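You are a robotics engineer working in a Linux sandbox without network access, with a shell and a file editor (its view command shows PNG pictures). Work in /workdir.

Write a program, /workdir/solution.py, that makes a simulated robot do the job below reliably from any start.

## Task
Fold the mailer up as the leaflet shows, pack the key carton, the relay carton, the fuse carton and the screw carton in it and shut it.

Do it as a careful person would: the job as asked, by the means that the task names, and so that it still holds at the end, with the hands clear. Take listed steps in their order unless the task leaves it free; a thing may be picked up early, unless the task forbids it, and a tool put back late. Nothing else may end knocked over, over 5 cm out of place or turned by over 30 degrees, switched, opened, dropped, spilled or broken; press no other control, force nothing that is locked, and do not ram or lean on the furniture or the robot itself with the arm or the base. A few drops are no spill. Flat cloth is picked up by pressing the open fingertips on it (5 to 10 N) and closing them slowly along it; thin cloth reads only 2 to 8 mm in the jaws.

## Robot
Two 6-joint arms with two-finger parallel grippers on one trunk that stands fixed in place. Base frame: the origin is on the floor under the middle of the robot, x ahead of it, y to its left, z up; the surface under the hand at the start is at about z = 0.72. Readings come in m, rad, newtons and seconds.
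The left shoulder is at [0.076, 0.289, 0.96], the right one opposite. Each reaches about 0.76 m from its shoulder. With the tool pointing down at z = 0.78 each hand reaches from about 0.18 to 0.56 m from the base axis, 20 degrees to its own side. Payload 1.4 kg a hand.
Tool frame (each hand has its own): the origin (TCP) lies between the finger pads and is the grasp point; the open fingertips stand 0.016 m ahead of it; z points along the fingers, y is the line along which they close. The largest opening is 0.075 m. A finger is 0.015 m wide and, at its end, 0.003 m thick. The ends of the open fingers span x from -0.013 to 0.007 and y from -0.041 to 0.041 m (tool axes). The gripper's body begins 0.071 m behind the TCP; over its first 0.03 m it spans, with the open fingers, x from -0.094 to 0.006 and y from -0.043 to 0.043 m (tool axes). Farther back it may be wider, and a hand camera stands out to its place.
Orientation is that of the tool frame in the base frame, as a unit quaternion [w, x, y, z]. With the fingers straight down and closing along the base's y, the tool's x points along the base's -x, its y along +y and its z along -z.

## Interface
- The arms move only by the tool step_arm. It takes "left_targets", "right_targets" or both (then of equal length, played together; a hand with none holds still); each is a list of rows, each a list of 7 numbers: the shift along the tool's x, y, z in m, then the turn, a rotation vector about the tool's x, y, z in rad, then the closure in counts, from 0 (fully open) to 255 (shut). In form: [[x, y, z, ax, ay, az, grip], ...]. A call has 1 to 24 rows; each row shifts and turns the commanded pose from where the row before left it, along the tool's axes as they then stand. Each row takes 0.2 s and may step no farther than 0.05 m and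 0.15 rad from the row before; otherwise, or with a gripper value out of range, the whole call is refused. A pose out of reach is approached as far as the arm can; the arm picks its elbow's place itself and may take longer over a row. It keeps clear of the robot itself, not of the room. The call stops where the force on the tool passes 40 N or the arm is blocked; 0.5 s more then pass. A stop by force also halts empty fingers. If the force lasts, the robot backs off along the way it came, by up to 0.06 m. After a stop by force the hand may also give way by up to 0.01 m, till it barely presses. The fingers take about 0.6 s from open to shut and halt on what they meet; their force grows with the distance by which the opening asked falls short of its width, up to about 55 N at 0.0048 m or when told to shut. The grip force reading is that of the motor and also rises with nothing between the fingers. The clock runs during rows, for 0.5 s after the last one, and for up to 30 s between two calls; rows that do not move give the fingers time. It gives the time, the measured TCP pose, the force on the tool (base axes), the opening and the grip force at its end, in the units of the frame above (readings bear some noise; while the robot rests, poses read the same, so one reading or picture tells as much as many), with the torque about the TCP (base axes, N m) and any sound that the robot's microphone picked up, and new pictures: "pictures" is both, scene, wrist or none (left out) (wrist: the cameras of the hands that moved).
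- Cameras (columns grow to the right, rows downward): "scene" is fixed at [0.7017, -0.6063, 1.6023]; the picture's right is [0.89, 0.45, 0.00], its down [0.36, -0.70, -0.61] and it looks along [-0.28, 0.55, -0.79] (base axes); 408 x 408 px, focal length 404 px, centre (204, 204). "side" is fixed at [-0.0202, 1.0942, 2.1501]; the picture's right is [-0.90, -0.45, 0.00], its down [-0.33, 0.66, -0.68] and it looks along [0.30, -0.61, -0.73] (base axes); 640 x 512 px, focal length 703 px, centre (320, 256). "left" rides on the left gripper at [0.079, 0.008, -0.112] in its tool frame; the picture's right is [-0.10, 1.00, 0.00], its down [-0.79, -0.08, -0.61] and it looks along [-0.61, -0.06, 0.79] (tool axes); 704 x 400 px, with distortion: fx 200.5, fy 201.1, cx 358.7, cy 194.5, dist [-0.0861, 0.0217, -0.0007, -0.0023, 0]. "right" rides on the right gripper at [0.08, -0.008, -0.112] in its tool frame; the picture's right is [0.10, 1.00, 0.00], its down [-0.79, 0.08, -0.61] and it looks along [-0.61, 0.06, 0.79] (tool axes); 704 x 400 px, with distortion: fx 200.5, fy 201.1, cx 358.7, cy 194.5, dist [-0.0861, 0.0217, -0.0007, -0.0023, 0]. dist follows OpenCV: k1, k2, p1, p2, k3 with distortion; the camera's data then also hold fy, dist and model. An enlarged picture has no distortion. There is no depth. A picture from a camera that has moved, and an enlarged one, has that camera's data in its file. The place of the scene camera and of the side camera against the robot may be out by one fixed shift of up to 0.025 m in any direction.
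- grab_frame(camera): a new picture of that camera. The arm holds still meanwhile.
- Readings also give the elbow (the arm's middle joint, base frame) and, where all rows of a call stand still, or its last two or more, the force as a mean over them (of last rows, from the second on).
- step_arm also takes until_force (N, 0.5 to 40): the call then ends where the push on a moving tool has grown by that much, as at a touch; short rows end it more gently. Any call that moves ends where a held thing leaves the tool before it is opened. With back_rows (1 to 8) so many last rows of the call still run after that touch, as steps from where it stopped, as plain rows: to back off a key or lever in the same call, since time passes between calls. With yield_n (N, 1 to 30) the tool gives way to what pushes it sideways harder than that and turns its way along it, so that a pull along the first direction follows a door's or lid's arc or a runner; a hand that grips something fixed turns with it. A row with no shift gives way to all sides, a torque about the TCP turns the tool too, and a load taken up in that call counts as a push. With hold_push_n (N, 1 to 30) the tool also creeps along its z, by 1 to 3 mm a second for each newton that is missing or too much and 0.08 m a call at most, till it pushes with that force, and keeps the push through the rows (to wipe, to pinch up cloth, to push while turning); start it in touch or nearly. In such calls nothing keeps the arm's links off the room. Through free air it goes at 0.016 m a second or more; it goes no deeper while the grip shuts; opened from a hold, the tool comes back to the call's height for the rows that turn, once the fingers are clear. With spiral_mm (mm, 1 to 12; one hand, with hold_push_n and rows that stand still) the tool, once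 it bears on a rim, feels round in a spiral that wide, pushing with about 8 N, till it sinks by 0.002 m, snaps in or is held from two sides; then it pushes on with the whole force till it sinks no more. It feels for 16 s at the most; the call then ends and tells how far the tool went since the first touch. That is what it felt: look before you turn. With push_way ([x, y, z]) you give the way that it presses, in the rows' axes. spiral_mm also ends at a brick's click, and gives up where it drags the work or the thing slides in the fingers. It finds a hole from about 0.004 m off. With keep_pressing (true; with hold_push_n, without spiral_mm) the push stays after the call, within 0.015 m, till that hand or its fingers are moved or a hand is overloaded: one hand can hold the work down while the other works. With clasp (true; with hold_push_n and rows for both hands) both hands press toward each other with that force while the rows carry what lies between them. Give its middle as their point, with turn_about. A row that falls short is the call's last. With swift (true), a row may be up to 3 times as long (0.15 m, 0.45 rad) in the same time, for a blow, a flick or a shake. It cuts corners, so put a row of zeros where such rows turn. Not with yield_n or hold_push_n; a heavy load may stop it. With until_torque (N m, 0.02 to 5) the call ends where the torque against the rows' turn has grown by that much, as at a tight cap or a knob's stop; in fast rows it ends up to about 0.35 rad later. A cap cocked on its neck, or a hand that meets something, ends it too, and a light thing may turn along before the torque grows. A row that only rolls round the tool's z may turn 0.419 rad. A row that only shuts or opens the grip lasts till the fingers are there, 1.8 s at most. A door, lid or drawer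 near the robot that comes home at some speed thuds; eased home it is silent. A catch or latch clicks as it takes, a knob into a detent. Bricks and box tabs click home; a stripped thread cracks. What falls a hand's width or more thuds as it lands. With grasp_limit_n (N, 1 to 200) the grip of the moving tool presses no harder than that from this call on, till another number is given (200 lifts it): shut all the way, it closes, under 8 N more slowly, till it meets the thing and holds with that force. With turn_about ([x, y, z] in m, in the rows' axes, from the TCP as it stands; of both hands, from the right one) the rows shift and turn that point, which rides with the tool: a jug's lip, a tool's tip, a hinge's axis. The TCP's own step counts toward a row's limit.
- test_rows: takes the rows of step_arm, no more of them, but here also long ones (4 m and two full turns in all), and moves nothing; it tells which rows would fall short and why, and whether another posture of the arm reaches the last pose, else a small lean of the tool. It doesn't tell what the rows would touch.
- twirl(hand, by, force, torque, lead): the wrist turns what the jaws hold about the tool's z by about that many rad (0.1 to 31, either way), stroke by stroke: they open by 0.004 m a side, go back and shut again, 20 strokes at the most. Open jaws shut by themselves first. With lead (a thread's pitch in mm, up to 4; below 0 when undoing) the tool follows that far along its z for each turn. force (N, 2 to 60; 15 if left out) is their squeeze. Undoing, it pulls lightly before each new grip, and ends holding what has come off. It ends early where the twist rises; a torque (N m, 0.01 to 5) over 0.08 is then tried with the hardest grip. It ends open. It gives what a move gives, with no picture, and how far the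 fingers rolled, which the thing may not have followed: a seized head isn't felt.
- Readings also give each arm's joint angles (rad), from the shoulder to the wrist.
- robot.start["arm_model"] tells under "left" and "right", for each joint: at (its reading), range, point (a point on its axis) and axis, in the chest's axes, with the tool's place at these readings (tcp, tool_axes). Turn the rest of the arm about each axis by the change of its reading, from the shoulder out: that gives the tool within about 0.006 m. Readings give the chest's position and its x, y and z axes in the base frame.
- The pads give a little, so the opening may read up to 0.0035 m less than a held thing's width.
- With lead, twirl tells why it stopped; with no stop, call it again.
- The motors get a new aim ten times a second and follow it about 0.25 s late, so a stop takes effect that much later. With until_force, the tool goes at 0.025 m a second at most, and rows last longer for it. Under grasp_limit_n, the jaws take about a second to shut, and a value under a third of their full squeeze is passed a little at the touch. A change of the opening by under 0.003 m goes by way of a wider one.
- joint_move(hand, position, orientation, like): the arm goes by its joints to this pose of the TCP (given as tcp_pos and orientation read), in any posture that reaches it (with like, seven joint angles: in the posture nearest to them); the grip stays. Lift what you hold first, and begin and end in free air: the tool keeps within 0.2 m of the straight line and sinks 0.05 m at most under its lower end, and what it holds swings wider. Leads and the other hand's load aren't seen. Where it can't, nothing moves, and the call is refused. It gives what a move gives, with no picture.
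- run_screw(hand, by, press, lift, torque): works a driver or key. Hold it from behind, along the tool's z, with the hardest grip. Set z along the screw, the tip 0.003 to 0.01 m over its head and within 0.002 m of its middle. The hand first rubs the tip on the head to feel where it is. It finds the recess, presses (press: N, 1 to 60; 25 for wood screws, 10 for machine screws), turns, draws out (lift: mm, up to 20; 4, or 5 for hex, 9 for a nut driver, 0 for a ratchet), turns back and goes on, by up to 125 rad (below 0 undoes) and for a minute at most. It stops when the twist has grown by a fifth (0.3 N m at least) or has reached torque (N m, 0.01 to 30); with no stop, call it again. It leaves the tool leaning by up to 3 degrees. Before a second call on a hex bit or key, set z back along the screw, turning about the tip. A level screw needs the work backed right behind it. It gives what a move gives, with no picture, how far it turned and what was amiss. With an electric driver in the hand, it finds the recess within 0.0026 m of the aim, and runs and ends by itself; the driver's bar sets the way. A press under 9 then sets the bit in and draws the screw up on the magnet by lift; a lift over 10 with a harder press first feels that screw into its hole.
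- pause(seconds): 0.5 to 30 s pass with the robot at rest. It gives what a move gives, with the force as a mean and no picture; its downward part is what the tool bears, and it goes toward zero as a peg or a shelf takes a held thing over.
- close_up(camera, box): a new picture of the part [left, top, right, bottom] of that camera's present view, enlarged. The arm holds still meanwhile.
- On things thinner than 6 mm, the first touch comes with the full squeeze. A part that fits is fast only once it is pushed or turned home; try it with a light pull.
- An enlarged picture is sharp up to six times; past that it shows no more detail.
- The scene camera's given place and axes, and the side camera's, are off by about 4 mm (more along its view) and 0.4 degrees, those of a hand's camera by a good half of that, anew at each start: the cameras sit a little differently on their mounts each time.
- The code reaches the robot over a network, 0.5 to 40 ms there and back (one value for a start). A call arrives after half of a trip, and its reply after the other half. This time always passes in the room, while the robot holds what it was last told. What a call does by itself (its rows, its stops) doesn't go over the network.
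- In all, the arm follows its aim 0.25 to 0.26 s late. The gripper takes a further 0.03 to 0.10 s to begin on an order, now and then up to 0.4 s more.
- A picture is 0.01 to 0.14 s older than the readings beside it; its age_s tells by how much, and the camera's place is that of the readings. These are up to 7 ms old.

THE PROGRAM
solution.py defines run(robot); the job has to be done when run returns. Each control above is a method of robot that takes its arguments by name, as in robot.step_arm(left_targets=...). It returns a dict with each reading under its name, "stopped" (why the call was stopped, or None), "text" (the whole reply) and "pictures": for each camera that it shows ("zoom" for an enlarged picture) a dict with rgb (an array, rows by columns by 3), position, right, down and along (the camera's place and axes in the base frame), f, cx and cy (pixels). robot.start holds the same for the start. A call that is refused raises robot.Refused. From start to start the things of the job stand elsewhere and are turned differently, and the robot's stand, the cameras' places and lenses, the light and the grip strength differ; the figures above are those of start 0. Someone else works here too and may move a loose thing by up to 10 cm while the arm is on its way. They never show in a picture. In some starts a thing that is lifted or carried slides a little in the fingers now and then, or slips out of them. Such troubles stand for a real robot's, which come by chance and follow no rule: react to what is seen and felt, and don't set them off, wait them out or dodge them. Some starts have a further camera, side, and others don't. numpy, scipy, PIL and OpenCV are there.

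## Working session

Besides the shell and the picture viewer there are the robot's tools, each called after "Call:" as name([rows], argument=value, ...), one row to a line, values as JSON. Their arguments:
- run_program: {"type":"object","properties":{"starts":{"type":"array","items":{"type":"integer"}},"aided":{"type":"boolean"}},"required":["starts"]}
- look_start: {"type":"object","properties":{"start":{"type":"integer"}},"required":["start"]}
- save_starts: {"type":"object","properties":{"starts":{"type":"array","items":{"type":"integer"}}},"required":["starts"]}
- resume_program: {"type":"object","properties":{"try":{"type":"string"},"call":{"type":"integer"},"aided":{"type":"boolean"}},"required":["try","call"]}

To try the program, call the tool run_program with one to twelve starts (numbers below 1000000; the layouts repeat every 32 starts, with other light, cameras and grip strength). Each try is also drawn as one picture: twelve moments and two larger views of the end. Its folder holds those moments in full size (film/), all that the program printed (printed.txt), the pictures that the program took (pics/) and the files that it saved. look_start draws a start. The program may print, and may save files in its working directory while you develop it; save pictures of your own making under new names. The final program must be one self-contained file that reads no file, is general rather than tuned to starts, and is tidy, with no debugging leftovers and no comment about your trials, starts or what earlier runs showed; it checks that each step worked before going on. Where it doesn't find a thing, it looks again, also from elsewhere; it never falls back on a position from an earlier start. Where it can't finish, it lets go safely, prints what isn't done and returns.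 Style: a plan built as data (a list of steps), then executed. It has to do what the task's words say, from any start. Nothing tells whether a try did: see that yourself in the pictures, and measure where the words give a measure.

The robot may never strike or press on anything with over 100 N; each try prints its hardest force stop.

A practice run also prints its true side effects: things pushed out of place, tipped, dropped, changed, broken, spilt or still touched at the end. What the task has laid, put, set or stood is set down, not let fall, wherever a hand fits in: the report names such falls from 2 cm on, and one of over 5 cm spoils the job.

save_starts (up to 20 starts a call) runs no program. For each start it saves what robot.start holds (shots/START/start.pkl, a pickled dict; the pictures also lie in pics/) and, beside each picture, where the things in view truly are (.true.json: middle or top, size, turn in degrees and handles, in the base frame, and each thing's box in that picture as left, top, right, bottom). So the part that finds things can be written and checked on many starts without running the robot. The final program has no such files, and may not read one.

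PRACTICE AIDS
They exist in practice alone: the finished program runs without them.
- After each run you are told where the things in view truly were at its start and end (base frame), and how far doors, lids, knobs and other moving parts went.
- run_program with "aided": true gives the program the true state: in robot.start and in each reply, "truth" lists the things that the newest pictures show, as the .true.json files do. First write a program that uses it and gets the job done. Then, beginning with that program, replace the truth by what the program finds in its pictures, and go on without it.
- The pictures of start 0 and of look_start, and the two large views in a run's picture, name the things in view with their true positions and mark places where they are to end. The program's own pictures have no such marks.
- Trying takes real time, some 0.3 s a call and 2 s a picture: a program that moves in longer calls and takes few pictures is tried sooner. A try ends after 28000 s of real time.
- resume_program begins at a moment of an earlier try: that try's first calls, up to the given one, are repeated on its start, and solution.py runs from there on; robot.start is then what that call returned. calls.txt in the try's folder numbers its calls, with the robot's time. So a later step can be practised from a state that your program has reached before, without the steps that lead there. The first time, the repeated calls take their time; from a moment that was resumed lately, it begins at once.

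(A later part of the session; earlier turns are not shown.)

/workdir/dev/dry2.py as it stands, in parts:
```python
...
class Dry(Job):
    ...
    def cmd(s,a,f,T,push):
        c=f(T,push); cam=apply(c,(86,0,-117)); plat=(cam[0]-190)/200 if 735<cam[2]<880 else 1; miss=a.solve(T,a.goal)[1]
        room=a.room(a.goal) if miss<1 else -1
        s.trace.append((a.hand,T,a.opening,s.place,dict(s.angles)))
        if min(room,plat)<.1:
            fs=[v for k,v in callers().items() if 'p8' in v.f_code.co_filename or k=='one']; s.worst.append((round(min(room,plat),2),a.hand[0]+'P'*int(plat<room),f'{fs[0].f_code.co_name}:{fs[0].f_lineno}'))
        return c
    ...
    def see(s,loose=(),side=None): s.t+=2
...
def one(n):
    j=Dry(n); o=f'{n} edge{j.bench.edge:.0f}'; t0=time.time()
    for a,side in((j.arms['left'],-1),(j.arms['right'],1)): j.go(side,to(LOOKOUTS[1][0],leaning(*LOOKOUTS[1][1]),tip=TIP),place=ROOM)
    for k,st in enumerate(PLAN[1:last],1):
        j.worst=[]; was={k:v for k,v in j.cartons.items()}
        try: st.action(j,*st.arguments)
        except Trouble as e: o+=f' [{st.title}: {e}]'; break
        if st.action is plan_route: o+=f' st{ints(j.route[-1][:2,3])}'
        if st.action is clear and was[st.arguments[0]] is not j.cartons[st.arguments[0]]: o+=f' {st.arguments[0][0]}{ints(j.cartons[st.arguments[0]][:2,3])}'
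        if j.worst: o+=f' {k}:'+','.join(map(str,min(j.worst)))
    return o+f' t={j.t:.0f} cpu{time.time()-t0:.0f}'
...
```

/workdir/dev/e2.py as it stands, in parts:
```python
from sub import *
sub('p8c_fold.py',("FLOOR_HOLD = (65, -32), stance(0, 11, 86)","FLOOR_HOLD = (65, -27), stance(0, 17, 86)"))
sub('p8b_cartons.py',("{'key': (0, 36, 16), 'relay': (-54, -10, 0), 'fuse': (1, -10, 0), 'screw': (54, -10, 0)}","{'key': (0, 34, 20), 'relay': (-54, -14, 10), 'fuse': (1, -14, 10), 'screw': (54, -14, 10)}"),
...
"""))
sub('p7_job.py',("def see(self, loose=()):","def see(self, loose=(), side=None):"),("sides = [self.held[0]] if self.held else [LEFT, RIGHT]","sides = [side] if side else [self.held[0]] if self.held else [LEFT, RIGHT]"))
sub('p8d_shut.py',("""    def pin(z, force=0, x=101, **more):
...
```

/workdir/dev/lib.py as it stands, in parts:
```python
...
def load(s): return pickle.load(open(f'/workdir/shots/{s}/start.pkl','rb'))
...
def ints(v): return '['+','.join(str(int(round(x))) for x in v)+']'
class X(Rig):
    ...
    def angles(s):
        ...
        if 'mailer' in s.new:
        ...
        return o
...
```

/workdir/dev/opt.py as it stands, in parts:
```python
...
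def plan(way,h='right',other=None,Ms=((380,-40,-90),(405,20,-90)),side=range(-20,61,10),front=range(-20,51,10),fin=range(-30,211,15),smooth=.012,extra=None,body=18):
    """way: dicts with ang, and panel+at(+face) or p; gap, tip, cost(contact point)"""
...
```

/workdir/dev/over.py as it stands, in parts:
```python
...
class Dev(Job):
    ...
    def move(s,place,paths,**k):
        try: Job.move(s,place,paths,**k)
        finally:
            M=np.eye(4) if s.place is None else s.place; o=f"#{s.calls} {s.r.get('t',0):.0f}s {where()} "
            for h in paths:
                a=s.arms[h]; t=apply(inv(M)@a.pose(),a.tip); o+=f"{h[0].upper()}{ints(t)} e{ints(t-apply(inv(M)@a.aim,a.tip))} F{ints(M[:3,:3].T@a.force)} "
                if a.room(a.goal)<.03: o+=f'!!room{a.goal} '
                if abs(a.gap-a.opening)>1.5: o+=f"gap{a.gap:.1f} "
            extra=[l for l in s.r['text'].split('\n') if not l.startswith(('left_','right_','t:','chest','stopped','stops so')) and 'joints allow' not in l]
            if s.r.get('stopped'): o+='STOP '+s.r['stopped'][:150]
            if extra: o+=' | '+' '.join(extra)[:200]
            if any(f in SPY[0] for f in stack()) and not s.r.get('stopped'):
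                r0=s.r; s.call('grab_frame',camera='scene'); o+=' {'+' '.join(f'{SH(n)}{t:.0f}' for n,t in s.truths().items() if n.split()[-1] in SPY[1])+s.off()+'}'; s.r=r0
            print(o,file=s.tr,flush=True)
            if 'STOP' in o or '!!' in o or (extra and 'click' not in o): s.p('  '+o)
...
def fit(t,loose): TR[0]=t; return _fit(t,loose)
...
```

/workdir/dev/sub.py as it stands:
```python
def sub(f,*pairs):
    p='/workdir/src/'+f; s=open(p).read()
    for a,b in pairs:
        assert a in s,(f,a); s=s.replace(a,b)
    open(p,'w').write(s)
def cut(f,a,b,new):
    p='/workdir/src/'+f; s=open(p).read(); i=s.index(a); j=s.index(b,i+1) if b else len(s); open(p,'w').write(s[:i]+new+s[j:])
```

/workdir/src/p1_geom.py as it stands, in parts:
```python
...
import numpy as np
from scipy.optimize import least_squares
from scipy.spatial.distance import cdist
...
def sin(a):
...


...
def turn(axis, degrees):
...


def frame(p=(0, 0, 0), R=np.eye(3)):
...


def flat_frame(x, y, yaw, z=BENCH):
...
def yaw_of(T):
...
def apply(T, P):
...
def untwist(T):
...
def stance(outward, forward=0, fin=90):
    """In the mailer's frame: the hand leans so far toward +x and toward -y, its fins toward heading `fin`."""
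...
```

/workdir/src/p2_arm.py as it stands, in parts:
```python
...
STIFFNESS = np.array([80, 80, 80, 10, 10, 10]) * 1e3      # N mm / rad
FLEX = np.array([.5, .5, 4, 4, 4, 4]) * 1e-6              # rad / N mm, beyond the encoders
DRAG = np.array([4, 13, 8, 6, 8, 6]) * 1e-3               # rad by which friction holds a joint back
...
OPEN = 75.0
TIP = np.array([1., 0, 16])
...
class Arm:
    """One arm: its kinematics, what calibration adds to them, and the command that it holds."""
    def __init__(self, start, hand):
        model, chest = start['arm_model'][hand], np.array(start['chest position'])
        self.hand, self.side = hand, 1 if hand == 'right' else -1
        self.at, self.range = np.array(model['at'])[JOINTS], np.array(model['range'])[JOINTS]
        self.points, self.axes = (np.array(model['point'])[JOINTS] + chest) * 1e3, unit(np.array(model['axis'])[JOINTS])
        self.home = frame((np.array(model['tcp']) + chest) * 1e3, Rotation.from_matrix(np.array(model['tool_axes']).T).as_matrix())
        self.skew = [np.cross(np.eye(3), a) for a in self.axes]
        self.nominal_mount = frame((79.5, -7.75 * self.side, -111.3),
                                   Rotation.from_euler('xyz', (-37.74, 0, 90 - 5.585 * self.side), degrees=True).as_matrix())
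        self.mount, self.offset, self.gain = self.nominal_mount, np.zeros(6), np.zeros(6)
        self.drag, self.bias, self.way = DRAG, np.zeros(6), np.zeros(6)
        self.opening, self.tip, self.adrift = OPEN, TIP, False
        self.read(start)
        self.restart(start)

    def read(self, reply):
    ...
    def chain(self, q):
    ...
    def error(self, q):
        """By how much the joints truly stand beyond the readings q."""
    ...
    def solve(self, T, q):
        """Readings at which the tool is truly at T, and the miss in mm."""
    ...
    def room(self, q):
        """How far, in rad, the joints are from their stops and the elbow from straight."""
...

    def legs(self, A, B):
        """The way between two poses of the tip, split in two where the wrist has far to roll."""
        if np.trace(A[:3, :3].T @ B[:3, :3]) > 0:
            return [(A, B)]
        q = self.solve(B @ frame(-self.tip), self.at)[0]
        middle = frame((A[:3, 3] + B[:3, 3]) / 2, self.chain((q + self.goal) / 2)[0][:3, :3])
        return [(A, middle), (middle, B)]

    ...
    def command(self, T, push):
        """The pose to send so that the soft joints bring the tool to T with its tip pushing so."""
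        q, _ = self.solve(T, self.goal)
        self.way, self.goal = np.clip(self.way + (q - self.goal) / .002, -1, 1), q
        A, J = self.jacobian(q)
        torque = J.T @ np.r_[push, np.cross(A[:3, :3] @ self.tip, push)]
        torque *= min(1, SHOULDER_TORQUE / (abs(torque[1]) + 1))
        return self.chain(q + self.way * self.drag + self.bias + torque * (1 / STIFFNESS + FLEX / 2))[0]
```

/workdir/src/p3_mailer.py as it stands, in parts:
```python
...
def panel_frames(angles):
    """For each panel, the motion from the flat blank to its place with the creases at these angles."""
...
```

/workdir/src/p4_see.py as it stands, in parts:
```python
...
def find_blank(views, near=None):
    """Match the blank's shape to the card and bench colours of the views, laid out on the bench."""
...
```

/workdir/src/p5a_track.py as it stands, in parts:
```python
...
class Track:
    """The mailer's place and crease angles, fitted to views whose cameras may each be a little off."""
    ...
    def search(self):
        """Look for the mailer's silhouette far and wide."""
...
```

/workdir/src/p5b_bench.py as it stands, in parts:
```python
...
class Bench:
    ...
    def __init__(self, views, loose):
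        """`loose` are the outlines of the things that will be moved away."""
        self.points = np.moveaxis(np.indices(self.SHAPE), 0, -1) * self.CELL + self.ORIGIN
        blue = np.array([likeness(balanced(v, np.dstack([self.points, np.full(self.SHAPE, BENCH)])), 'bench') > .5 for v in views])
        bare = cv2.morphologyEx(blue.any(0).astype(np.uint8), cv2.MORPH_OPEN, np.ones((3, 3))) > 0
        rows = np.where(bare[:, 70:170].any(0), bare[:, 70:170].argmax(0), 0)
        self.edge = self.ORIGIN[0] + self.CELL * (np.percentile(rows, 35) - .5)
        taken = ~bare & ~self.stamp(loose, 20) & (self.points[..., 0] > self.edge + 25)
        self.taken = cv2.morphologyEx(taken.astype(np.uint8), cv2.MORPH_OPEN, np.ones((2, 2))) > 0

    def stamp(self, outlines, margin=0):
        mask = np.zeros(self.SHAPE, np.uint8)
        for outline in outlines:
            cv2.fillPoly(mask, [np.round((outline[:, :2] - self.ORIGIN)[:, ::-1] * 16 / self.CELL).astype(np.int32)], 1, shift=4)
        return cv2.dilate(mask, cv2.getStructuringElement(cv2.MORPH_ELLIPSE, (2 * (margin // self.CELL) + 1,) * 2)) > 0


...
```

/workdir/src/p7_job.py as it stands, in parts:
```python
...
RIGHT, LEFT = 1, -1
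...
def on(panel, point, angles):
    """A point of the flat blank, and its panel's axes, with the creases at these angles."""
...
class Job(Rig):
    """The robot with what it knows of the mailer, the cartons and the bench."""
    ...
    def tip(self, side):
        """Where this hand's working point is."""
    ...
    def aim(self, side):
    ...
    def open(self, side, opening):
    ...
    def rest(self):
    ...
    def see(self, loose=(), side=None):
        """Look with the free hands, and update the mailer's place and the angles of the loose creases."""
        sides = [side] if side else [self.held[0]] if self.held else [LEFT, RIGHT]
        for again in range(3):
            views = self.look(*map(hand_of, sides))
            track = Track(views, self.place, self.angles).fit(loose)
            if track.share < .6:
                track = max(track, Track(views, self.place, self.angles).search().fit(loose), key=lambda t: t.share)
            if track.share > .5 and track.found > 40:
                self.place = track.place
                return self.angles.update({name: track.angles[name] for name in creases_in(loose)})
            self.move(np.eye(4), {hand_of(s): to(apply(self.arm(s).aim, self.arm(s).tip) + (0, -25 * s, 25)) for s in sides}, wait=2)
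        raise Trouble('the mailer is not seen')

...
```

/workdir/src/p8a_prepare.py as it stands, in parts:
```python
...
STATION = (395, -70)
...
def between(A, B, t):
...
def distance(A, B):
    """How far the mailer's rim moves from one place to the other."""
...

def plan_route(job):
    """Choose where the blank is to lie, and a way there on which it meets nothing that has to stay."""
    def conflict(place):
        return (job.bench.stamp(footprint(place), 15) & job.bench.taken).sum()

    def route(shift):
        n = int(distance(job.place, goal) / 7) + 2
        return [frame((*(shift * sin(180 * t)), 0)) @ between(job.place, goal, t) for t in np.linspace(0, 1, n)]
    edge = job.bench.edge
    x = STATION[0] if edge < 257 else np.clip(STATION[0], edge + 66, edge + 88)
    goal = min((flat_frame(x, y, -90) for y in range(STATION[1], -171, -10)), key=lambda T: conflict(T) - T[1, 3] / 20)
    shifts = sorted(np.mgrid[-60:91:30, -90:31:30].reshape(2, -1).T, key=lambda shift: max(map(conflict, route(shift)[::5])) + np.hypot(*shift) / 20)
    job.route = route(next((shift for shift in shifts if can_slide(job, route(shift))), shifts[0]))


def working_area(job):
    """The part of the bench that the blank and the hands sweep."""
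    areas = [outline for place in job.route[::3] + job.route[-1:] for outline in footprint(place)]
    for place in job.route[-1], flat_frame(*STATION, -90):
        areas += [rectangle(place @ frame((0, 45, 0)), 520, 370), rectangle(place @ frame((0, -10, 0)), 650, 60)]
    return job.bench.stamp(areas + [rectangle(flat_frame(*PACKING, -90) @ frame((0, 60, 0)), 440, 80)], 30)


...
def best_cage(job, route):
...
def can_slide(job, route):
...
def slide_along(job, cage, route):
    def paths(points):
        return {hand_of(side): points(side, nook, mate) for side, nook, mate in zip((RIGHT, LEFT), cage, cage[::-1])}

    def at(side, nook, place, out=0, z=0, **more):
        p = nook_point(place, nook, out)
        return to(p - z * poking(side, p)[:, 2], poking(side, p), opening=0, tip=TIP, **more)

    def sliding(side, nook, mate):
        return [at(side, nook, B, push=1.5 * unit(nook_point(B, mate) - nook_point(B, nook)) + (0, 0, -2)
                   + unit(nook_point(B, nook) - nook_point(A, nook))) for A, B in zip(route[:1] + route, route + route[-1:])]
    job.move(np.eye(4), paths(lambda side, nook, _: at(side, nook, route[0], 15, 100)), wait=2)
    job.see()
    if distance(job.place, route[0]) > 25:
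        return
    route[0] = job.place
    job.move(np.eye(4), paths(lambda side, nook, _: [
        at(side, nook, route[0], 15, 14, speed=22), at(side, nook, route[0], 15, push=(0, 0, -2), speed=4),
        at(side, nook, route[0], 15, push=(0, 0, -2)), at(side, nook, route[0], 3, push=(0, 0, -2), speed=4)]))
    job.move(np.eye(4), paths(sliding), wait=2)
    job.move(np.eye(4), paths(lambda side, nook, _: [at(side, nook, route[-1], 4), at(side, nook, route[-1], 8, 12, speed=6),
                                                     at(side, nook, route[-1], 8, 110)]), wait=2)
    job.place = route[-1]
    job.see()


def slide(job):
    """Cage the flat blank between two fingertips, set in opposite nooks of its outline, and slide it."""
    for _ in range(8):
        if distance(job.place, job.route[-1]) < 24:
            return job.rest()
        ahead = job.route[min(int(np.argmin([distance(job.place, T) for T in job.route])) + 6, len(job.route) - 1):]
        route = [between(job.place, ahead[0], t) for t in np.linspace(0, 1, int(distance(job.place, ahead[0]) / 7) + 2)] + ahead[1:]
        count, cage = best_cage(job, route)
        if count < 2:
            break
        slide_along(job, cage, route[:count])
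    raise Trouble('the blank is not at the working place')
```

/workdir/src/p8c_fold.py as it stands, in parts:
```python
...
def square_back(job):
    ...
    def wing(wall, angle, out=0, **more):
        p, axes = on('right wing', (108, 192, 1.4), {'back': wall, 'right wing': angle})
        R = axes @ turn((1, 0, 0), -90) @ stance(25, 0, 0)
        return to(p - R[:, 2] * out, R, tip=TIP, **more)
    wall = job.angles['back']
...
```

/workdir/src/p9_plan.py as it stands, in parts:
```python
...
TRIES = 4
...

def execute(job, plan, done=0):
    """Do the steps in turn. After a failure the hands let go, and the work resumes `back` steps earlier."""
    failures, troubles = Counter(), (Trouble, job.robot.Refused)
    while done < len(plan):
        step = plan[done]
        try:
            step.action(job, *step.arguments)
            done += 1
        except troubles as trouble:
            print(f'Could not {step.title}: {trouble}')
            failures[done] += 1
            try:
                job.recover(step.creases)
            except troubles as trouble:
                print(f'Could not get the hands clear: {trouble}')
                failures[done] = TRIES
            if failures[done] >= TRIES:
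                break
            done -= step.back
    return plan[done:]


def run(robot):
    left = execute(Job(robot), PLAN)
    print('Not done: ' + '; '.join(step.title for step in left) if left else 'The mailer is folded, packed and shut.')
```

View /workdir/v/a.png

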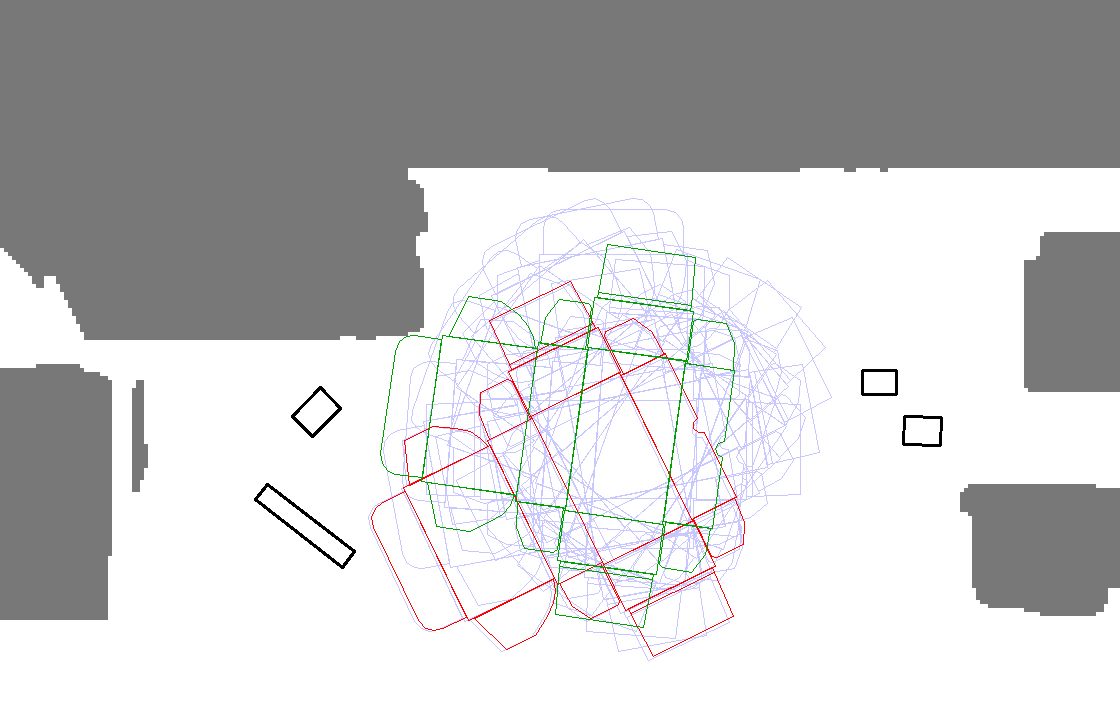

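```bash
cd /workdir; grep -H -A3 "slide_along:15[0-9].*" runs/0[5-8]*/trace.txt | grep -v '^--' | awk -F: '{print}' | grep -B0 "slide_along:15[45] \|see#" | cut -c6-150 | head -50; sed -n 1,175p src/p4_see.py
```

```text
075_start33/trace.txt:#73 135s slide_along:155 R[-155,-2,2] e[-11,-12,2] F[-3,-3,5] L[248,31,1] e[-12,26,1] F[-2,6,8] 

075_start33/trace.txt->>   see#76 0.96/485 mv[-22,22],16.1 d[-5,0],-0.7 

075_start33/trace.txt->>   see#79 0.93/536 mv[2,-3],0.5 d[-3,-2],-0.2 

075_start33/trace.txt:#83 157s slide_along:155 R[-53,-142,0] e[1,-1,0] F[1,-2,0] L[31,204,1] e[2,3,1] F[1,2,2] 

075_start33/trace.txt->>   see#86 0.87/587 mv[-1,13],2.4 d[0,-2],-0.6 

075_start33/trace.txt->>   see#89 0.87/560 mv[0,1],-0.0 d[0,-1],-0.7 

075_start33/trace.txt:#91 166s slide_along:155 R[159,-84,0] e[-1,4,0] F[1,1,1] L[-162,64,0] e[-3,4,0] F[-1,1,2] 

075_start33/trace.txt->>   see#94 0.88/586 mv[-3,13],2.0 d[0,-2],-1.0 

075_start33/trace.txt->>   see#97 0.87/562 mv[0,0],0.0 d[0,-2],-1.0 

075_start33/trace.txt:#99 175s slide_along:155 R[160,-84,0] e[-2,2,0] F[2,1,0] L[-160,63,0] e[-3,2,0] F[-3,2,3] 

075_start33/trace.txt->>   see#102 0.90/597 mv[-3,10],1.4 d[0,-2],-0.6 

076_start38/trace.txt:#68 134s slide_along:155 R[192,151,1] e[3,-7,1] F[1,-2,5] L[16,-148,2] e[-11,6,2] F[-3,0,2] 

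076_start38/trace.txt->>   see#71 0.57/387 mv[-6,2],-2.1 d[-3,-1],0.8 

076_start42/trace.txt:#59 106s slide_along:155 R[211,-50,1] e[-4,1,1] F[0,-1,1] L[-118,60,0] e[0,0,0] F[-2,1,3] 

076_start42/trace.txt->>   see#62 0.90/566 mv[-2,3],-0.9 d[2,-10],-0.9 

076_start48/trace.txt:#48 87s slide_along:155 R[187,-7,1] e[6,-25,1] F[0,-4,5] L[-160,97,-1] e[2,3,-1] F[-1,0,3] 

076_start48/trace.txt->>   see#51 0.89/614 mv[-2,-9],-4.6 d[17,-4],-2.6 

076_start48/trace.txt->>   see#54 0.90/606 mv[-1,0],0.1 d[16,-5],-2.5 

076_start48/trace.txt:#56 96s slide_along:155 R[173,-75,1] e[4,-29,1] F[1,-4,4] L[-165,69,-1] e[0,4,-1] F[-2,0,2] 

076_start48/trace.txt->>   see#59 0.89/614 mv[-1,-8],-4.3 d[18,-5],-2.3 

076_start60/trace.txt:#81 155s slide_along:155 R[113,-48,-1] e[3,-6,-1] F[2,-1,3] L[-213,81,-1] e[4,-3,-1] F[0,1,0] 

076_start60/trace.txt->>   see#84 0.87/615 mv[9,-4],-1.9 d[3,-1],-0.9 

085_start65/trace.txt:#57 104s slide_along:155 R[-145,2,3] e[-12,-18,3] F[-4,-2,4] L[250,19,-5] e[-18,37,-5] F[-5,8,7] 

085_start65/trace.txt->>   see#60 0.94/461 mv[-30,35],22.4 d[-10,1],-0.2 

085_start65/trace.txt:#79 142s slide_along:155 R[-42,-148,1] e[16,12,1] F[1,0,1] L[-47,141,2] e[-80,-39,2] F[-7,-4,13] 

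# ---------------------------------------------------------------- pictures


class View:
    """A picture with its camera; `pose` is the camera's place in the base frame."""

    def __init__(self, picture, arm=None):
        self.arm, self.rgb = arm, picture['rgb']
        self.image = cv2.GaussianBlur(self.rgb.astype(np.float32), (0, 0), .6)
        self.focal = np.array([picture['f'], picture.get('fy', picture['f'])])
        self.centre = np.array([picture['cx'], picture['cy']]) - .5
        self.dist = np.array(picture.get('dist', np.zeros(4)), float)
        if arm:
            self.q, self.gap, self.pose = arm.q, arm.gap, arm.pose() @ arm.mount
        else:
            axes = np.column_stack([picture['right'], picture['down'], picture['along']])
            self.pose = frame(np.array(picture['position']) * 1e3, Rotation.from_matrix(axes).as_matrix())

    def project(self, P):
        """Pixels of points given in the camera's frame."""
        x, y = np.moveaxis(np.clip(P[..., :2] / np.maximum(P[..., 2:], 1), -3, 3), -1, 0)
        k1, k2, p1, p2 = self.dist[:4]
        r = x * x + y * y
        s = 1 + k1 * r + k2 * r * r
        x, y = x * s + 2 * p1 * x * y + p2 * (r + 2 * x * x), y * s + p1 * (r + 2 * y * y) + 2 * p2 * x * y
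        return np.stack([x, y], -1) * self.focal + self.centre

    def holds(self, P, border=3):
        u = self.project(P)
        return (P[..., 2] > 20) & (u > border).all(-1) & (u < np.array(self.rgb.shape[1::-1]) - 1 - border).all(-1)

    def colours(self, points):
        """The colours at points of the base frame; black where they are out of the picture."""
        P = apply(inv(self.pose), points)
        return self.sample(self.project(P)) * self.holds(P)[..., None]

    def sample(self, u):
        flat = u.reshape(-1, 2).astype(np.float32)
        padded = np.vstack([flat, np.zeros((-len(flat) % 256 + 256, 2), np.float32)]).reshape(-1, 256, 2)
        values = cv2.remap(self.image, padded, None, cv2.INTER_LINEAR, borderMode=cv2.BORDER_REPLICATE)
        return values.reshape(-1, 3)[:len(flat)].reshape(*u.shape[:-1], 3)

    def outline(self, P, D):
        """Pixels and picture normals of edge points P with directions D, in the camera's frame."""
        u = self.project(P)
        t = unit(self.project(P + D * .1) - u)
        return u, np.stack([-t[..., 1], t[..., 0]], -1)


def warmth(rgb):
    """Above 0 on card, below 0 on the bench."""
    return (rgb[..., 0] - rgb[..., 2]) / (rgb.sum(-1) + 30)


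def is_card(rgb):
    r, g, b = np.moveaxis(rgb, -1, 0)
    return (warmth(rgb) > .07) & (g - b > .25 * (r - b)) & (g - b < .85 * (r - b))


def find_blank(views, near=None):
    """Match the blank's shape to the card and bench colours of the views, laid out on the bench."""
    cell, half = (5, 64) if near is None else (3, 106)
    centre, span = (np.array([400, -80]), 70) if near is None else (near[:2, 3], 22)
    grid = np.moveaxis(np.mgrid[-span - half:span + half + 1, -span - half:span + half + 1], 0, -1) * cell + centre
    points = np.dstack([grid, np.full(grid.shape[:2], BENCH + CARD)])
    votes = np.zeros(grid.shape[:2], np.float32)
    for view in views:
        rgb = view.colours(points)
        votes += is_card(rgb) * 1. - (warmth(rgb) < -.06)
    best = []
    for yaw in np.arange(-180, 180, 3) if near is None else yaw_of(near) + np.arange(-18, 19, 1.5):
        shape = np.zeros((2 * half + 1,) * 2, np.uint8)
        for panel in PANELS.values():
            corners = np.array(panel[3]) @ turn((0, 0, 1), yaw)[:2, :2].T / cell + half
            cv2.fillPoly(shape, [np.round(corners[:, ::-1] * 16).astype(np.int32)], 1, shift=4)
        rim = cv2.dilate(shape, np.ones((int(50 / cell) | 1,) * 2)) - shape
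        score = cv2.matchTemplate(np.clip(votes, -1, 1), shape - rim.astype(np.float32), cv2.TM_CCORR) / shape.sum()
        i, j = np.unravel_index(score.argmax(), score.shape)
        best.append((score[i, j], *(centre + (np.array([i, j]) - span) * cell), yaw))
    score, x, y, yaw = max(best)
    return flat_frame(x, y, yaw), score


def fit_flat(view, place, panels=NAMES):
    """The flat blank's pose in the camera's frame, its information matrix and the number of edge points found."""
    cut = EDGES[(EDGES[:, 5] == 0) & np.isin(EDGES[:, 0], [NAMES.index(n) for n in panels])]
    P, D = np.c_[cut[:, 1:3], np.full(len(cut), CARD)], np.c_[cut[:, 3:5], np.zeros(len(cut))]
    T = inv(view.pose) @ place
    for radius in (20, 14, 10, 6, 4, 3, 2, 2):
        u, n = view.outline(apply(T, P), D @ T[:3, :3].T)
        s = np.arange(-radius - 3, radius + 3.01, .5)
        v = view.sample(u[:, None] + n[:, None] * s[:, None])
        drop = v[:, 4:-8, 0] - v[:, 8:-4, 0]
        edge = is_card(v[:, 2:-10]) & ((warmth(v[:, 12:]) < -.05) | (radius < 5) & (v[:, 9:-3, 0] < .6 * v[:, 2:-10, 0]))
        score = drop * edge * np.exp(-.35 * (s[6:-6] / radius) ** 2)
        k, rows = score.argmax(1), np.arange(len(P))
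        found = (score[rows, k] > 15) & (k > 0) & (k < score.shape[1] - 1) & view.holds(apply(T, P))
        if found.sum() < 40:
            return T, np.zeros((6, 6)), 0
        k = np.clip(k, 1, score.shape[1] - 2)
        a, b, c = drop[rows, k - 1], drop[rows, k], drop[rows, k + 1]
        target = (u * n).sum(1) + s[6:-6][k] + .5 * np.clip(.5 * (a - c) / (a - 2 * b + c - 1e-6), -1, 1)

        def miss(A):
            return ((view.project(apply(A, P)) * n).sum(1) - target)[found]
        for _ in range(3):
            r = miss(T)
            J = np.stack([(miss(twist(e * 1e-4) @ T) - r) * 1e4 for e in np.eye(6)], 1)
            weight = 1 / (1 + (r / max(.5, radius / 3)) ** 2)
            info = J.T @ (J * weight[:, None])
            T = twist(-np.linalg.solve(info + np.diag([1e-2] * 3 + [1e2] * 3), J.T @ (weight * r))) @ T
    return T, info, int((np.abs(r) < .7).sum())


FINGER_OUTLINE = np.array([(3, 9.1, -8), (3, 7, 4), (3, 3.6, 22), (3, 0, 16), (-4.7, 0, 16), (-14, 0, 6), (-23, 0, -6)])


def sight_fingers(view):
    """How far the camera sits from its nominal place on the hand, from the outline of the open fingers."""
    t = (np.arange(5)[:, None, None] + .5) / 5
    steps = np.diff(FINGER_OUTLINE, axis=0)
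    P, D = (FINGER_OUTLINE[:-1] + t * steps + (0, OPEN / 2, 0)).reshape(-1, 3), np.tile(steps, (5, 1))
    P, D = np.vstack([P, P * (1, -1, 1)]), unit(np.vstack([D, D * (-1, 1, -1)]))
    T = inv(view.arm.nominal_mount)

    def outline(shift):
        return view.outline(apply(T, P - shift), D @ T[:3, :3].T)
    u, n = outline(np.zeros(3))
    shifts = np.mgrid[-13:14, -13:14].reshape(2, -1).T
    inside, outside = (view.sample(u + shifts[:, None] + k * n) for k in (-1.5, 1.5))
    score = np.minimum(np.linalg.norm(outside - inside, axis=-1), 60) - 2 * np.maximum(np.ptp(inside, axis=-1) - 20, 0)
    target = u + np.repeat(shifts[score.reshape(len(shifts), 2, -1).sum(2).argmax(0)], len(P) // 2, 0)
    shift = least_squares(lambda d: (outline(d)[0] - target).ravel(), np.zeros(3)).x
    s = np.arange(-2.5, 2.51, .1)
    for _ in range(2):
        u, n = outline(shift)
        line = u[:, None] + n[:, None] * s[:, None]
        contrast = np.linalg.norm(view.sample(line + .7 * n[:, None]) - view.sample(line - .7 * n[:, None]), axis=-1)
        target, found = (u * n).sum(1) + s[contrast.argmax(1)], contrast.max(1) > 15
        shift = least_squares(lambda d: ((outline(d)[0] * n).sum(1) - target) * found, shift, loss='cauchy', f_scale=.5).x
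    return shift


def calibrate(arms, sights, place):
    """Fit both arms' joint offsets, gains and camera mounts, and the blank's place, to sights of the flat blank."""
    fingers = {h: np.median([sight_fingers(v) for v, _, _ in sights if v.arm is arms[h]], 0) for h in HANDS}
    floor = np.diag(np.r_[[.4] * 3, [.002] * 3] ** 2)
    terms = [(v, T, v.arm.gravity(v.q), np.linalg.cholesky(np.linalg.inv(np.linalg.inv(info) + floor)).T) for v, T, info in sights]
    spread = np.r_[[.1] * 6, [.015] * 6, [.4] * 3, [.004] * 3]

    rest = {h: (arm.jacobian(arm.at)[1], arm.gravity(arm.at)) for h, arm in arms.items()}

    def unpack(x):
        sets = {}
        for h, p in zip(HANDS, x[3:].reshape(2, -1) * spread):
            nominal = arms[h].nominal_mount
            sets[h] = p[:6], p[6:12], frame(nominal[:3, 3] + fingers[h] + p[12:15], nominal[:3, :3]) @ twist(np.r_[0, 0, 0, p[15:]])
        return place @ flat_frame(*x[:3], z=0), sets

    def misses(x):
        M, sets = unpack(x)
        out = [x[3:], x[:3] / (20, 20, 5)]
        for h, (J, load) in rest.items():
            out.append(J @ (sets[h][0] + FLEX * load) / (4, 6, 3, .04, .04, .04))
        for view, T, load, root in terms:
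            offset, gain, mount = sets[view.arm.hand]
            out.append(root @ untwist(inv(view.arm.chain(view.q + offset + gain * (view.q - view.arm.at) + FLEX * load)[0] @ mount) @ M @ inv(T)))
        return np.concatenate(out)
    fit = least_squares(misses, np.zeros(39), loss='soft_l1', f_scale=2, max_nfev=15)
    place, sets = unpack(fit.x)
    for h in HANDS:
        arms[h].offset, arms[h].gain, arms[h].mount = sets[h]
    return place, np.median(np.sqrt(np.mean(fit.fun[51:].reshape(-1, 6) ** 2, 1)))
```

```bash
cd /workdir/dev; python3 - <<'E'
from sub import *
sub('p5b_bench.py',("""        self.taken = cv2.morphologyEx(taken.astype(np.uint8), cv2.MORPH_OPEN, np.ones((2, 2))) > 0
""","""        self.taken = cv2.morphologyEx(taken.astype(np.uint8), cv2.MORPH_OPEN, np.ones((2, 2))) > 0
        self.free = self.CELL * (distance_transform_edt(~self.taken) - distance_transform_edt(self.taken))

    def clearance(self, place):
        \"\"\"How far the flat blank at this place is from anything that has to stay.\"\"\"
        points = apply(place, np.c_[EDGES[:, 1:3], np.zeros(len(EDGES))])[:, :2]
        return self.free[tuple(np.clip((points - self.ORIGIN) / self.CELL + .5, 0, np.array(self.SHAPE) - 1).astype(int).T)].min()
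"""))
sub('p1_geom.py',("from scipy.optimize","from scipy.ndimage import distance_transform_edt\nfrom scipy.optimize"))
cut('p8a_prepare.py',"def plan_route(job):","def working_area",'''def plan_route(job):
    """Choose where the blank is to lie, and a way there that keeps clear of all that has to stay."""
    def route(shift):
        n = int((distance(job.place, goal) + np.hypot(*shift)) / 7) + 2
        return [frame((*(shift * sin(180 * t)), 0)) @ between(job.place, goal, t) for t in np.linspace(0, 1, n)]

    def cost(shift):
        return np.mean([max(0, 50 - bench.clearance(place)) ** 2 for place in route(shift)]) / 20 + np.hypot(*shift) / 10
    bench = job.bench
    x = STATION[0] if bench.edge < 257 else np.clip(STATION[0], bench.edge + 66, bench.edge + 88)
    goal = min((flat_frame(x, y, -90) for y in range(STATION[1], -171, -10)), key=lambda T: max(0, 18 - bench.clearance(T)) - T[1, 3] / 20)
    shifts = sorted(np.mgrid[-90:91:30, -150:61:30].reshape(2, -1).T, key=cost)
    job.route = route(next((shift for shift in shifts if can_slide(job, route(shift))), shifts[0]))


''')
E
cat > t31.py <<'E'
from dry2 import *
def one(n):
    j=Dry(n); t0=time.time(); plan_route(j); r=j.route; c=[j.bench.clearance(T) for T in r]
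    m=r[len(r)//2]; sh=m[:2,3]-between(r[0],r[-1],.5)[:2,3]; legs=[]; rr=r
    while 1:
        k,cg=best_cage(j,rr); legs.append(k)
        if k==len(rr) or k<3: break
        rr=rr[k-1:]
    return f'{n} {ints(r[0][:2,3])},{yaw_of(r[0]):.0f} -> {ints(r[-1][:2,3])} shift{ints(sh)} clear {c[0]:.0f}/{min(c):.0f}/{c[-1]:.0f} legs{legs} cpu{time.time()-t0:.0f}'
print('\n'.join(mp.Pool(2).map(one,eval(sys.argv[1]))))
E
python3 t31.py "range(32)"
```

```text
0 [413,-100],-116 -> [395,-70] shift[0,0] clear 107/83/83 legs[19] cpu0
1 [371,-68],26 -> [395,-70] shift[30,-90] clear 90/30/45 legs[34, 43] cpu1
2 [378,18],-111 -> [395,-70] shift[60,0] clear 10/10/60 legs[33] cpu1
3 [421,-14],-101 -> [356,-70] shift[-30,60] clear 20/18/18 legs[29] cpu1
4 [416,-79],-95 -> [350,-70] shift[0,0] clear 127/127/152 legs[13] cpu0
5 [450,-71],13 -> [395,-70] shift[-60,-60] clear 60/47/65 legs[73] cpu1
6 [478,12],-132 -> [395,-70] shift[0,0] clear 95/90/90 legs[39] cpu1
7 [376,-102],-134 -> [395,-110] shift[-30,0] clear 32/25/25 legs[31] cpu1
8 [404,-93],-116 -> [395,-150] shift[-30,-30] clear 27/21/21 legs[29] cpu1
9 [409,7],-70 -> [356,-70] shift[0,0] clear 36/36/155 legs[25] cpu1
10 [415,-19],-94 -> [356,-70] shift[0,0] clear 29/29/99 legs[15] cpu0
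11 [312,-54],-87 -> [395,-70] shift[0,0] clear 58/58/75 legs[15] cpu0
12 [471,-148],-122 -> [395,-70] shift[0,0] clear 135/96/96 legs[31, 3] cpu1
13 [430,-64],-120 -> [395,-70] shift[-1,0] clear 106/106/113 legs[22] cpu1
14 [447,11],-122 -> [395,-70] shift[0,0] clear 30/30/115 legs[31] cpu1
15 [357,-35],-78 -> [395,-70] shift[0,0] clear 105/105/139 legs[15] cpu1
16 [346,-36],-97 -> [395,-70] shift[2,-1] clear 154/120/120 legs[14] cpu0
17 [330,34],-76 -> [395,-70] shift[1,-2] clear 39/39/65 legs[26] cpu1
18 [308,-212],-132 -> [395,-110] shift[1,1] clear 139/20/20 legs[42] cpu1
19 [339,-33],-102 -> [395,-70] shift[0,0] clear 106/54/54 legs[17] cpu0
20 [415,-109],-95 -> [350,-70] shift[0,0] clear 157/148/154 legs[15] cpu1
21 [422,-2],-82 -> [360,-70] shift[0,0] clear 27/27/142 legs[19] cpu1
22 [328,-35],-109 -> [395,-80] shift[0,-30] clear 67/21/21 legs[27] cpu1
23 [384,-185],-110 -> [395,-70] shift[0,2] clear 130/42/42 legs[28] cpu1
24 [310,35],-117 -> [395,-80] shift[-30,-30] clear 70/20/20 legs[41] cpu1
25 [407,8],-116 -> [395,-70] shift[0,-2] clear 67/58/64 legs[26] cpu1
26 [355,25],-106 -> [395,-70] shift[1,-2] clear 101/101/123 legs[24] cpu1
27 [419,-52],-100 -> [370,-70] shift[-31,-1] clear 29/29/56 legs[18] cpu0
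28 [373,-120],-91 -> [395,-70] shift[1,3] clear 88/55/55 legs[10] cpu0
29 [379,-306],-109 -> [395,-70] shift[0,0] clear 25/25/45 legs[45] cpu1
30 [455,-141],12 -> [395,-80] shift[-60,-90] clear 38/20/20 legs[80] cpu1
31 [407,0],-122 -> [395,-70] shift[0,-1] clear 25/25/40 legs[28] cpu1
```

```bash
cd /workdir/dev; python3 - <<'E'
from sub import *
sub('p2_arm.py',("""    def legs(self, A, B):""","""    def nearest(self, T):
        \"\"\"Readings within the joints' ranges that put the tip where T has it, with the tool turned as nearly as can be.\"\"\"
        def miss(q):
            A = inv(T) @ self.chain(q + self.error(q))[0]
            return np.r_[apply(A, self.tip) - self.tip, untwist(A)[3:] * 25]
        bounds = np.maximum(self.range[:, 0], (-9, -9, .4, -9, -9, -9)) + .05, self.range[:, 1] - .05
        return least_squares(miss, np.clip(self.goal, *bounds), bounds=bounds, max_nfev=20).x

    def legs(self, A, B):"""),
("""        q, _ = self.solve(T, self.goal)
        self.way""","""        q, miss = self.solve(T, self.goal)
        q = q if miss < 1 and self.room(q) > .05 else self.nearest(T)
        self.way"""),
("return self.chain(q + self.way * self.drag + self.bias + torque * (1 / STIFFNESS + FLEX / 2))[0]",
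 "return self.chain(np.clip(q + self.way * DRAG + self.bias + torque * (1 / STIFFNESS + FLEX / 2), *(self.range + (.02, -.02)).T))[0]"),
("        self.drag, self.bias, self.way = DRAG, np.zeros(6), np.zeros(6)\n        self.opening, self.tip, self.adrift = OPEN, TIP, False","        self.way, self.opening, self.tip, self.adrift = np.zeros(6), OPEN, TIP, False"))
sub('p8c_fold.py',("""        p, axes = on('right wing', (108, 192, 1.4), {'back': wall, 'right wing': angle})
        R = axes @ turn((1, 0, 0), -90) @ stance(25, 0, 0)
""","""        p = on('right wing', (108, 192, 1.4), {'back': wall, 'right wing': angle})[0]
        R = panel_frames({'back': max(wall, 85), 'right wing': angle})['right wing'][:3, :3] @ turn((1, 0, 0), -90) @ stance(25, 0, 0)
"""))
cut('p8a_prepare.py',"    job.move(np.eye(4), paths(sliding), wait=2)","def slide(job)",'''    for i in range(0, len(route), 11):
        job.move(np.eye(4), paths(lambda *hand: sliding(*hand)[i:i + 12]))
        job.place = route[:i + 12][-1]
        if max(np.linalg.norm(job.tip(side) - job.aim(side)) for side in (RIGHT, LEFT)) > 24:
            break
    job.move(np.eye(4), paths(lambda side, nook, _: [at(side, nook, job.place, 4), at(side, nook, job.place, 8, 12, speed=6),
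                                                     at(side, nook, job.place, 8, 110)]))
    job.rest()
    job.see()


''')
sub('p8a_prepare.py',("for T in job.route])) + 6,","for T in job.route])) + 3,"))
sub('p7_job.py',("""                track = max(track, Track(views, self.place, self.angles).search().fit(loose), key=lambda t: t.share)
""","""                guesses = [Track(views, self.place, self.angles).search()]
                guesses += [] if any(self.angles.values()) else [Track(views, find_blank(views)[0], self.angles)]
                track = max(track, *(guess.fit(loose) for guess in guesses), key=lambda t: t.share)
"""))
cut('p9_plan.py',"def execute(","def run(",'''def attempt(job, title, action, *arguments):
    try:
        action(job, *arguments)
        return True
    except (Trouble, job.robot.Refused) as trouble:
        print(f'Could not {title}: {trouble}')
        return False


def execute(job, plan, done=0):
    """Do the steps in turn. After a failure the hands let go, and the work resumes `back` steps earlier."""
    failures = Counter()
    while done < len(plan):
        step = plan[done]
        if attempt(job, step.title, step.action, *step.arguments):
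            done += 1
            continue
        failures[done] += 1
        if not any(attempt(job, 'get a clear view', Job.recover, step.creases) for _ in range(3)) or failures[done] == TRIES:
            break
        done -= step.back
    return plan[done:]


''')
s=open('dry2.py').read()
s=s.replace("miss=a.solve(T,a.goal)[1]\n        room=a.room(a.goal) if miss<1 else -1","q,miss=a.solve(T,a.goal)\n        room=a.room(q) if miss<1 else -1\n        if room<.05:\n            A=inv(T)@a.chain(a.goal+a.error(a.goal))[0]; room=-round(np.degrees(np.linalg.norm(untwist(A)[3:]))+100*int(np.linalg.norm(apply(A,a.tip)-a.tip)),1)")
s=s.replace("        try: st.action(j,*st.arguments)","        if st.action is square_back: j.angles['back']=70\n        try: st.action(j,*st.arguments)")
open('dry2.py','w').write(s)
s=open('over.py').read()
s=s.replace("if a.room(a.goal)<.03: o+=f'!!room{a.goal} '","if a.room(a.goal)<.06: o+=f'!!room{a.goal} '")
open('over.py','w').write(s)
E
grep -n "drag" ../src/*.py | grep -v "p8c"; python3 dry2.py 30 "[1,3,5,7,8,18,30,21]"; python3 -c "
from lib import *
print(Arm(load(0),'right').range)"
```

```text
1 edge118 st[395,-70] r[480,280] f[480,-420] s[400,-460] t=786 cpu10
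3 edge268 st[356,-70] r[420,320] f[480,-380] s[500,-460] t=773 cpu8
5 edge168 st[395,-70] f[380,-460] s[480,-400] t=747 cpu8
7 edge158 st[395,-110] k[400,300] r[240,260] 3:0.08,lP,pick:56 s[280,-420] 9:-0.5,r,fold_back:102 t=776 cpu8
8 edge228 st[395,-150] k[380,300] r[300,380] f[300,-460] s[480,-460] 8:-0.9,r,start_back:80 9:-4.7,r,fold_back:102 t=791 cpu9
18 edge122 st[395,-110] k[380,300] r[260,260] s[300,-480] 9:-0.5,r,fold_back:102 t=792 cpu8
30 edge162 st[395,-80] f[400,-460] s[260,-400] 23:0.07,lP,transfer:76 t=769 cpu9
21 edge272 st[360,-70] k[480,300] s[520,-380] t=766 cpu8
[[-2.58  3.02]
 [-1.54  2.06]
 [ 0.03  3.05]
 [-1.54  1.54]
 [ 0.03  3.11]
 [-2.06  2.06]]
```

```bash
cd /workdir; cat > dev/lg.sh <<'E'
#!/bin/bash
cd /workdir; n=$(ls runs | sort -n | tail -1 | cut -d_ -f1)
for r in runs/${n}_*; do echo "== $r"; if [ -n "$1" ]; then cat $r/log.txt; else grep -v 'locate\|pick:\|transfer:\|park:\|pack:' $r/log.txt | awk '/see#/ && !/BAD|\+|tilt/ {split($2,a,"/"); if (a[1]>0.6) next} /^[0-9]+ [a-z_]+ #[0-9]+ [0-9]+s/ {printf "%s%s ", $1,$3; nl=1; next} {if(nl){print ""; nl=0}; print}'; fi | cut -c1-230; grep -A12 Traceback $r/printed.txt | tail -8; done; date
E
chmod +x dev/lg.sh
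```

```text
(no output)
```

Call:
resume_program(try="085_start67", call=185, aided=true)

```text
start 67: the program ran to its end; ended at 566 s after 102 calls; force stops 0; side effects: none; picture: runs/086_start67/film.png
truly, at the start (base frame, m): mailer middle [0.421, -0.014, 0.721], turned -101.0 degrees; key carton middle [0.454, 0.414, 0.728], turned 159.0 degrees; mailer inside top [0.424, -0.014, 0.723], turned -101.0 degrees; relay carton middle [0.42, 0.281, 0.73], turned -128.0 degrees; fuse carton middle [0.438, -0.319, 0.728], turned 115.0 degrees; screw carton middle [0.549, -0.362, 0.728], turned -89.0 degrees; mailer left front ear middle [0.355, 0.129, 0.721], turned to -0.0 degrees (shut 90.0, open 0.0); mailer right front ear middle [0.306, -0.121, 0.721], turned to -0.0 degrees (shut 90.0, open 0.0); mailer right outer wall middle [0.395, -0.146, 0.721], turned to 0.0 degrees (shut 90.0, open 0.0); mailer right wall top middle [0.388, -0.18, 0.721], turned to 0.0 degrees (shut 90.0, open 0.0); mailer right inner wall middle [0.382, -0.214, 0.721], turned to 0.0 degrees (shut 90.0, open 0.0); mailer left outer wall middle [0.446, 0.119, 0.721], turned to 0.0 degrees (shut 90.0, open 0.0); mailer left wall top middle [0.453, 0.153, 0.721], turned to 0.0 degrees (shut 90.0, open 0.0); mailer front wall middle [0.329, 0.004, 0.721], turned to 0.0 degrees (shut 90.0, open 0.0); mailer left inner wall middle [0.459, 0.187, 0.721], turned to 0.0 degrees (shut 90.0, open 0.0); mailer right back ear middle [0.486, -0.156, 0.721], turned to 0.0 degrees (shut 90.0, open 0.0)
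truly, at the end (base frame, m): mailer middle [0.393, -0.078, 0.721], turned -92.0 degrees; key carton middle [0.454, 0.414, 0.728], turned 159.0 degrees; mailer inside top [0.397, -0.078, 0.723], turned -92.0 degrees; relay carton middle [0.444, 0.288, 0.73], turned -46.0 degrees; fuse carton middle [0.466, -0.398, 0.728], turned 178.0 degrees; screw carton middle [0.34, -0.47, 0.728], turned 42.0 degrees; mailer left inner wall middle [0.401, 0.109, 0.778], turned to 1.2 degrees (shut 90.0, open 0.0); mailer right wall top middle [0.388, -0.219, 0.774], turned to 54.0 degrees (shut 90.0, open 0.0); mailer left wall top middle [0.4, 0.081, 0.758], turned to 1.2 degrees (shut 90.0, open 0.0); mailer right inner wall middle [0.389, -0.188, 0.784], turned to 62.5 degrees (shut 90.0, open 0.0); mailer right lid wing middle [0.45, -0.196, 0.845], turned to -1.6 degrees (shut 90.0, open 0.0); mailer left lid wing middle [0.459, 0.035, 0.845], turned to 0.0 degrees (shut 90.0, open 0.0); mailer right outer wall middle [0.389, -0.201, 0.746], turned to 51.8 degrees (shut 90.0, open 0.0); mailer left outer wall middle [0.398, 0.052, 0.739], turned to 33.5 degrees (shut 90.0, open 0.0); mailer left front ear middle [0.362, 0.023, 0.753], turned to 89.9 degrees (shut 90.0, open 0.0); mailer right front ear middle [0.354, -0.177, 0.753], turned to 88.0 degrees (shut 90.0, open 0.0)
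truly, parts that move: mailer left front ear turns from 90 (shut) to 0 (open) degrees: -0 at the start, -76.7 to 172 on the way, 89.9 at the end; mailer right front ear turns from 90 (shut) to 0 (open) degrees: -0 at the start, -76.7 to 172 on the way, 88 at the end; mailer right outer wall turns from 90 (shut) to 0 (open) degrees: 0 at the start, -1.7 to 90.4 on the way, 51.8 at the end; mailer right wall top turns from 90 (shut) to 0 (open) degrees: 0 at the start, -0.8 to 99.3 on the way, 54 at the end; mailer right inner wall turns from 90 (shut) to 0 (open) degrees: 0 at the start, 0 to 111.8 on the way, 62.5 at the end; mailer left outer wall turns from 90 (shut) to 0 (open) degrees: 0 at the start, -1 to 74.6 on the way, 33.5 at the end; mailer left wall top turns from 90 (shut) to 0 (open) degrees: 0 at the start, -0.8 to 7.2 on the way, 1.2 at the end; mailer front wall turns from 90 (shut) to 0 (open) degrees: 0 at the start, 0 to 160.9 on the way, 86.9 at the end
Could not fold the right side wall up and lock it: the right outer panel stands at 64 degrees
Could not fold the right side wall up and lock it: the right outer panel stands at 67 degrees
Could not fold the right side wall up and lock it: the right outer panel stands at 66 degrees
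```

```bash
/workdir/dev/lg.sh 1
```

```text
== runs/086_start67
resumed 085_start67/s185.key 0.002
  see#194 0.64/267 mv[-5,0],0.4 d[-14,2],1.6 F88 B88 
18 square_back #185 434s
  see#219 0.67/622 mv[5,1],-0.3 d[-9,3],1.4 F86 B87 ro64(52) BAD [rt56] [ri60]
19 fold_side(1,) #194-219 FAIL the right outer panel stands at 64 degrees
    rt56 ri60 ro52 lo34 rfe89 lfe90  d[-9,3],1.4
  see#228 0.69/640 mv[-1,0],0.1 d[-10,3],1.5 ro50 rt60(56) ri57(60) 
  see#247 0.69/625 mv[0,0],-0.1 d[-10,3],1.4 F87 B87 ro67(52) BAD [rt54] [ri62]
19 fold_side(1,) #228-247 FAIL the right outer panel stands at 67 degrees
    rt54 ri62 ro52 lo34 rfe89 lfe90  d[-10,3],1.4
  see#256 0.69/628 mv[0,0],0.1 d[-10,3],1.5 ro50 rt60(54) BAD ri57(62) 
  #263 seat_side:252 left the tool
  see#278 0.68/627 mv[0,0],0.0 d[-10,3],1.5 F86 B90 ro66(52) BAD [rt54] [ri62]
19 fold_side(1,) #256-278 FAIL the right outer panel stands at 66 degrees
    rt54 ri62 ro52 lo34 lfe90 rfe88  d[-10,3],1.5
  see#287 0.68/637 mv[0,0],-0.0 d[-10,3],1.5 ro50(52) rt61(54) BAD ri58(62) 
END 11 287
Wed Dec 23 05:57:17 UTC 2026
```

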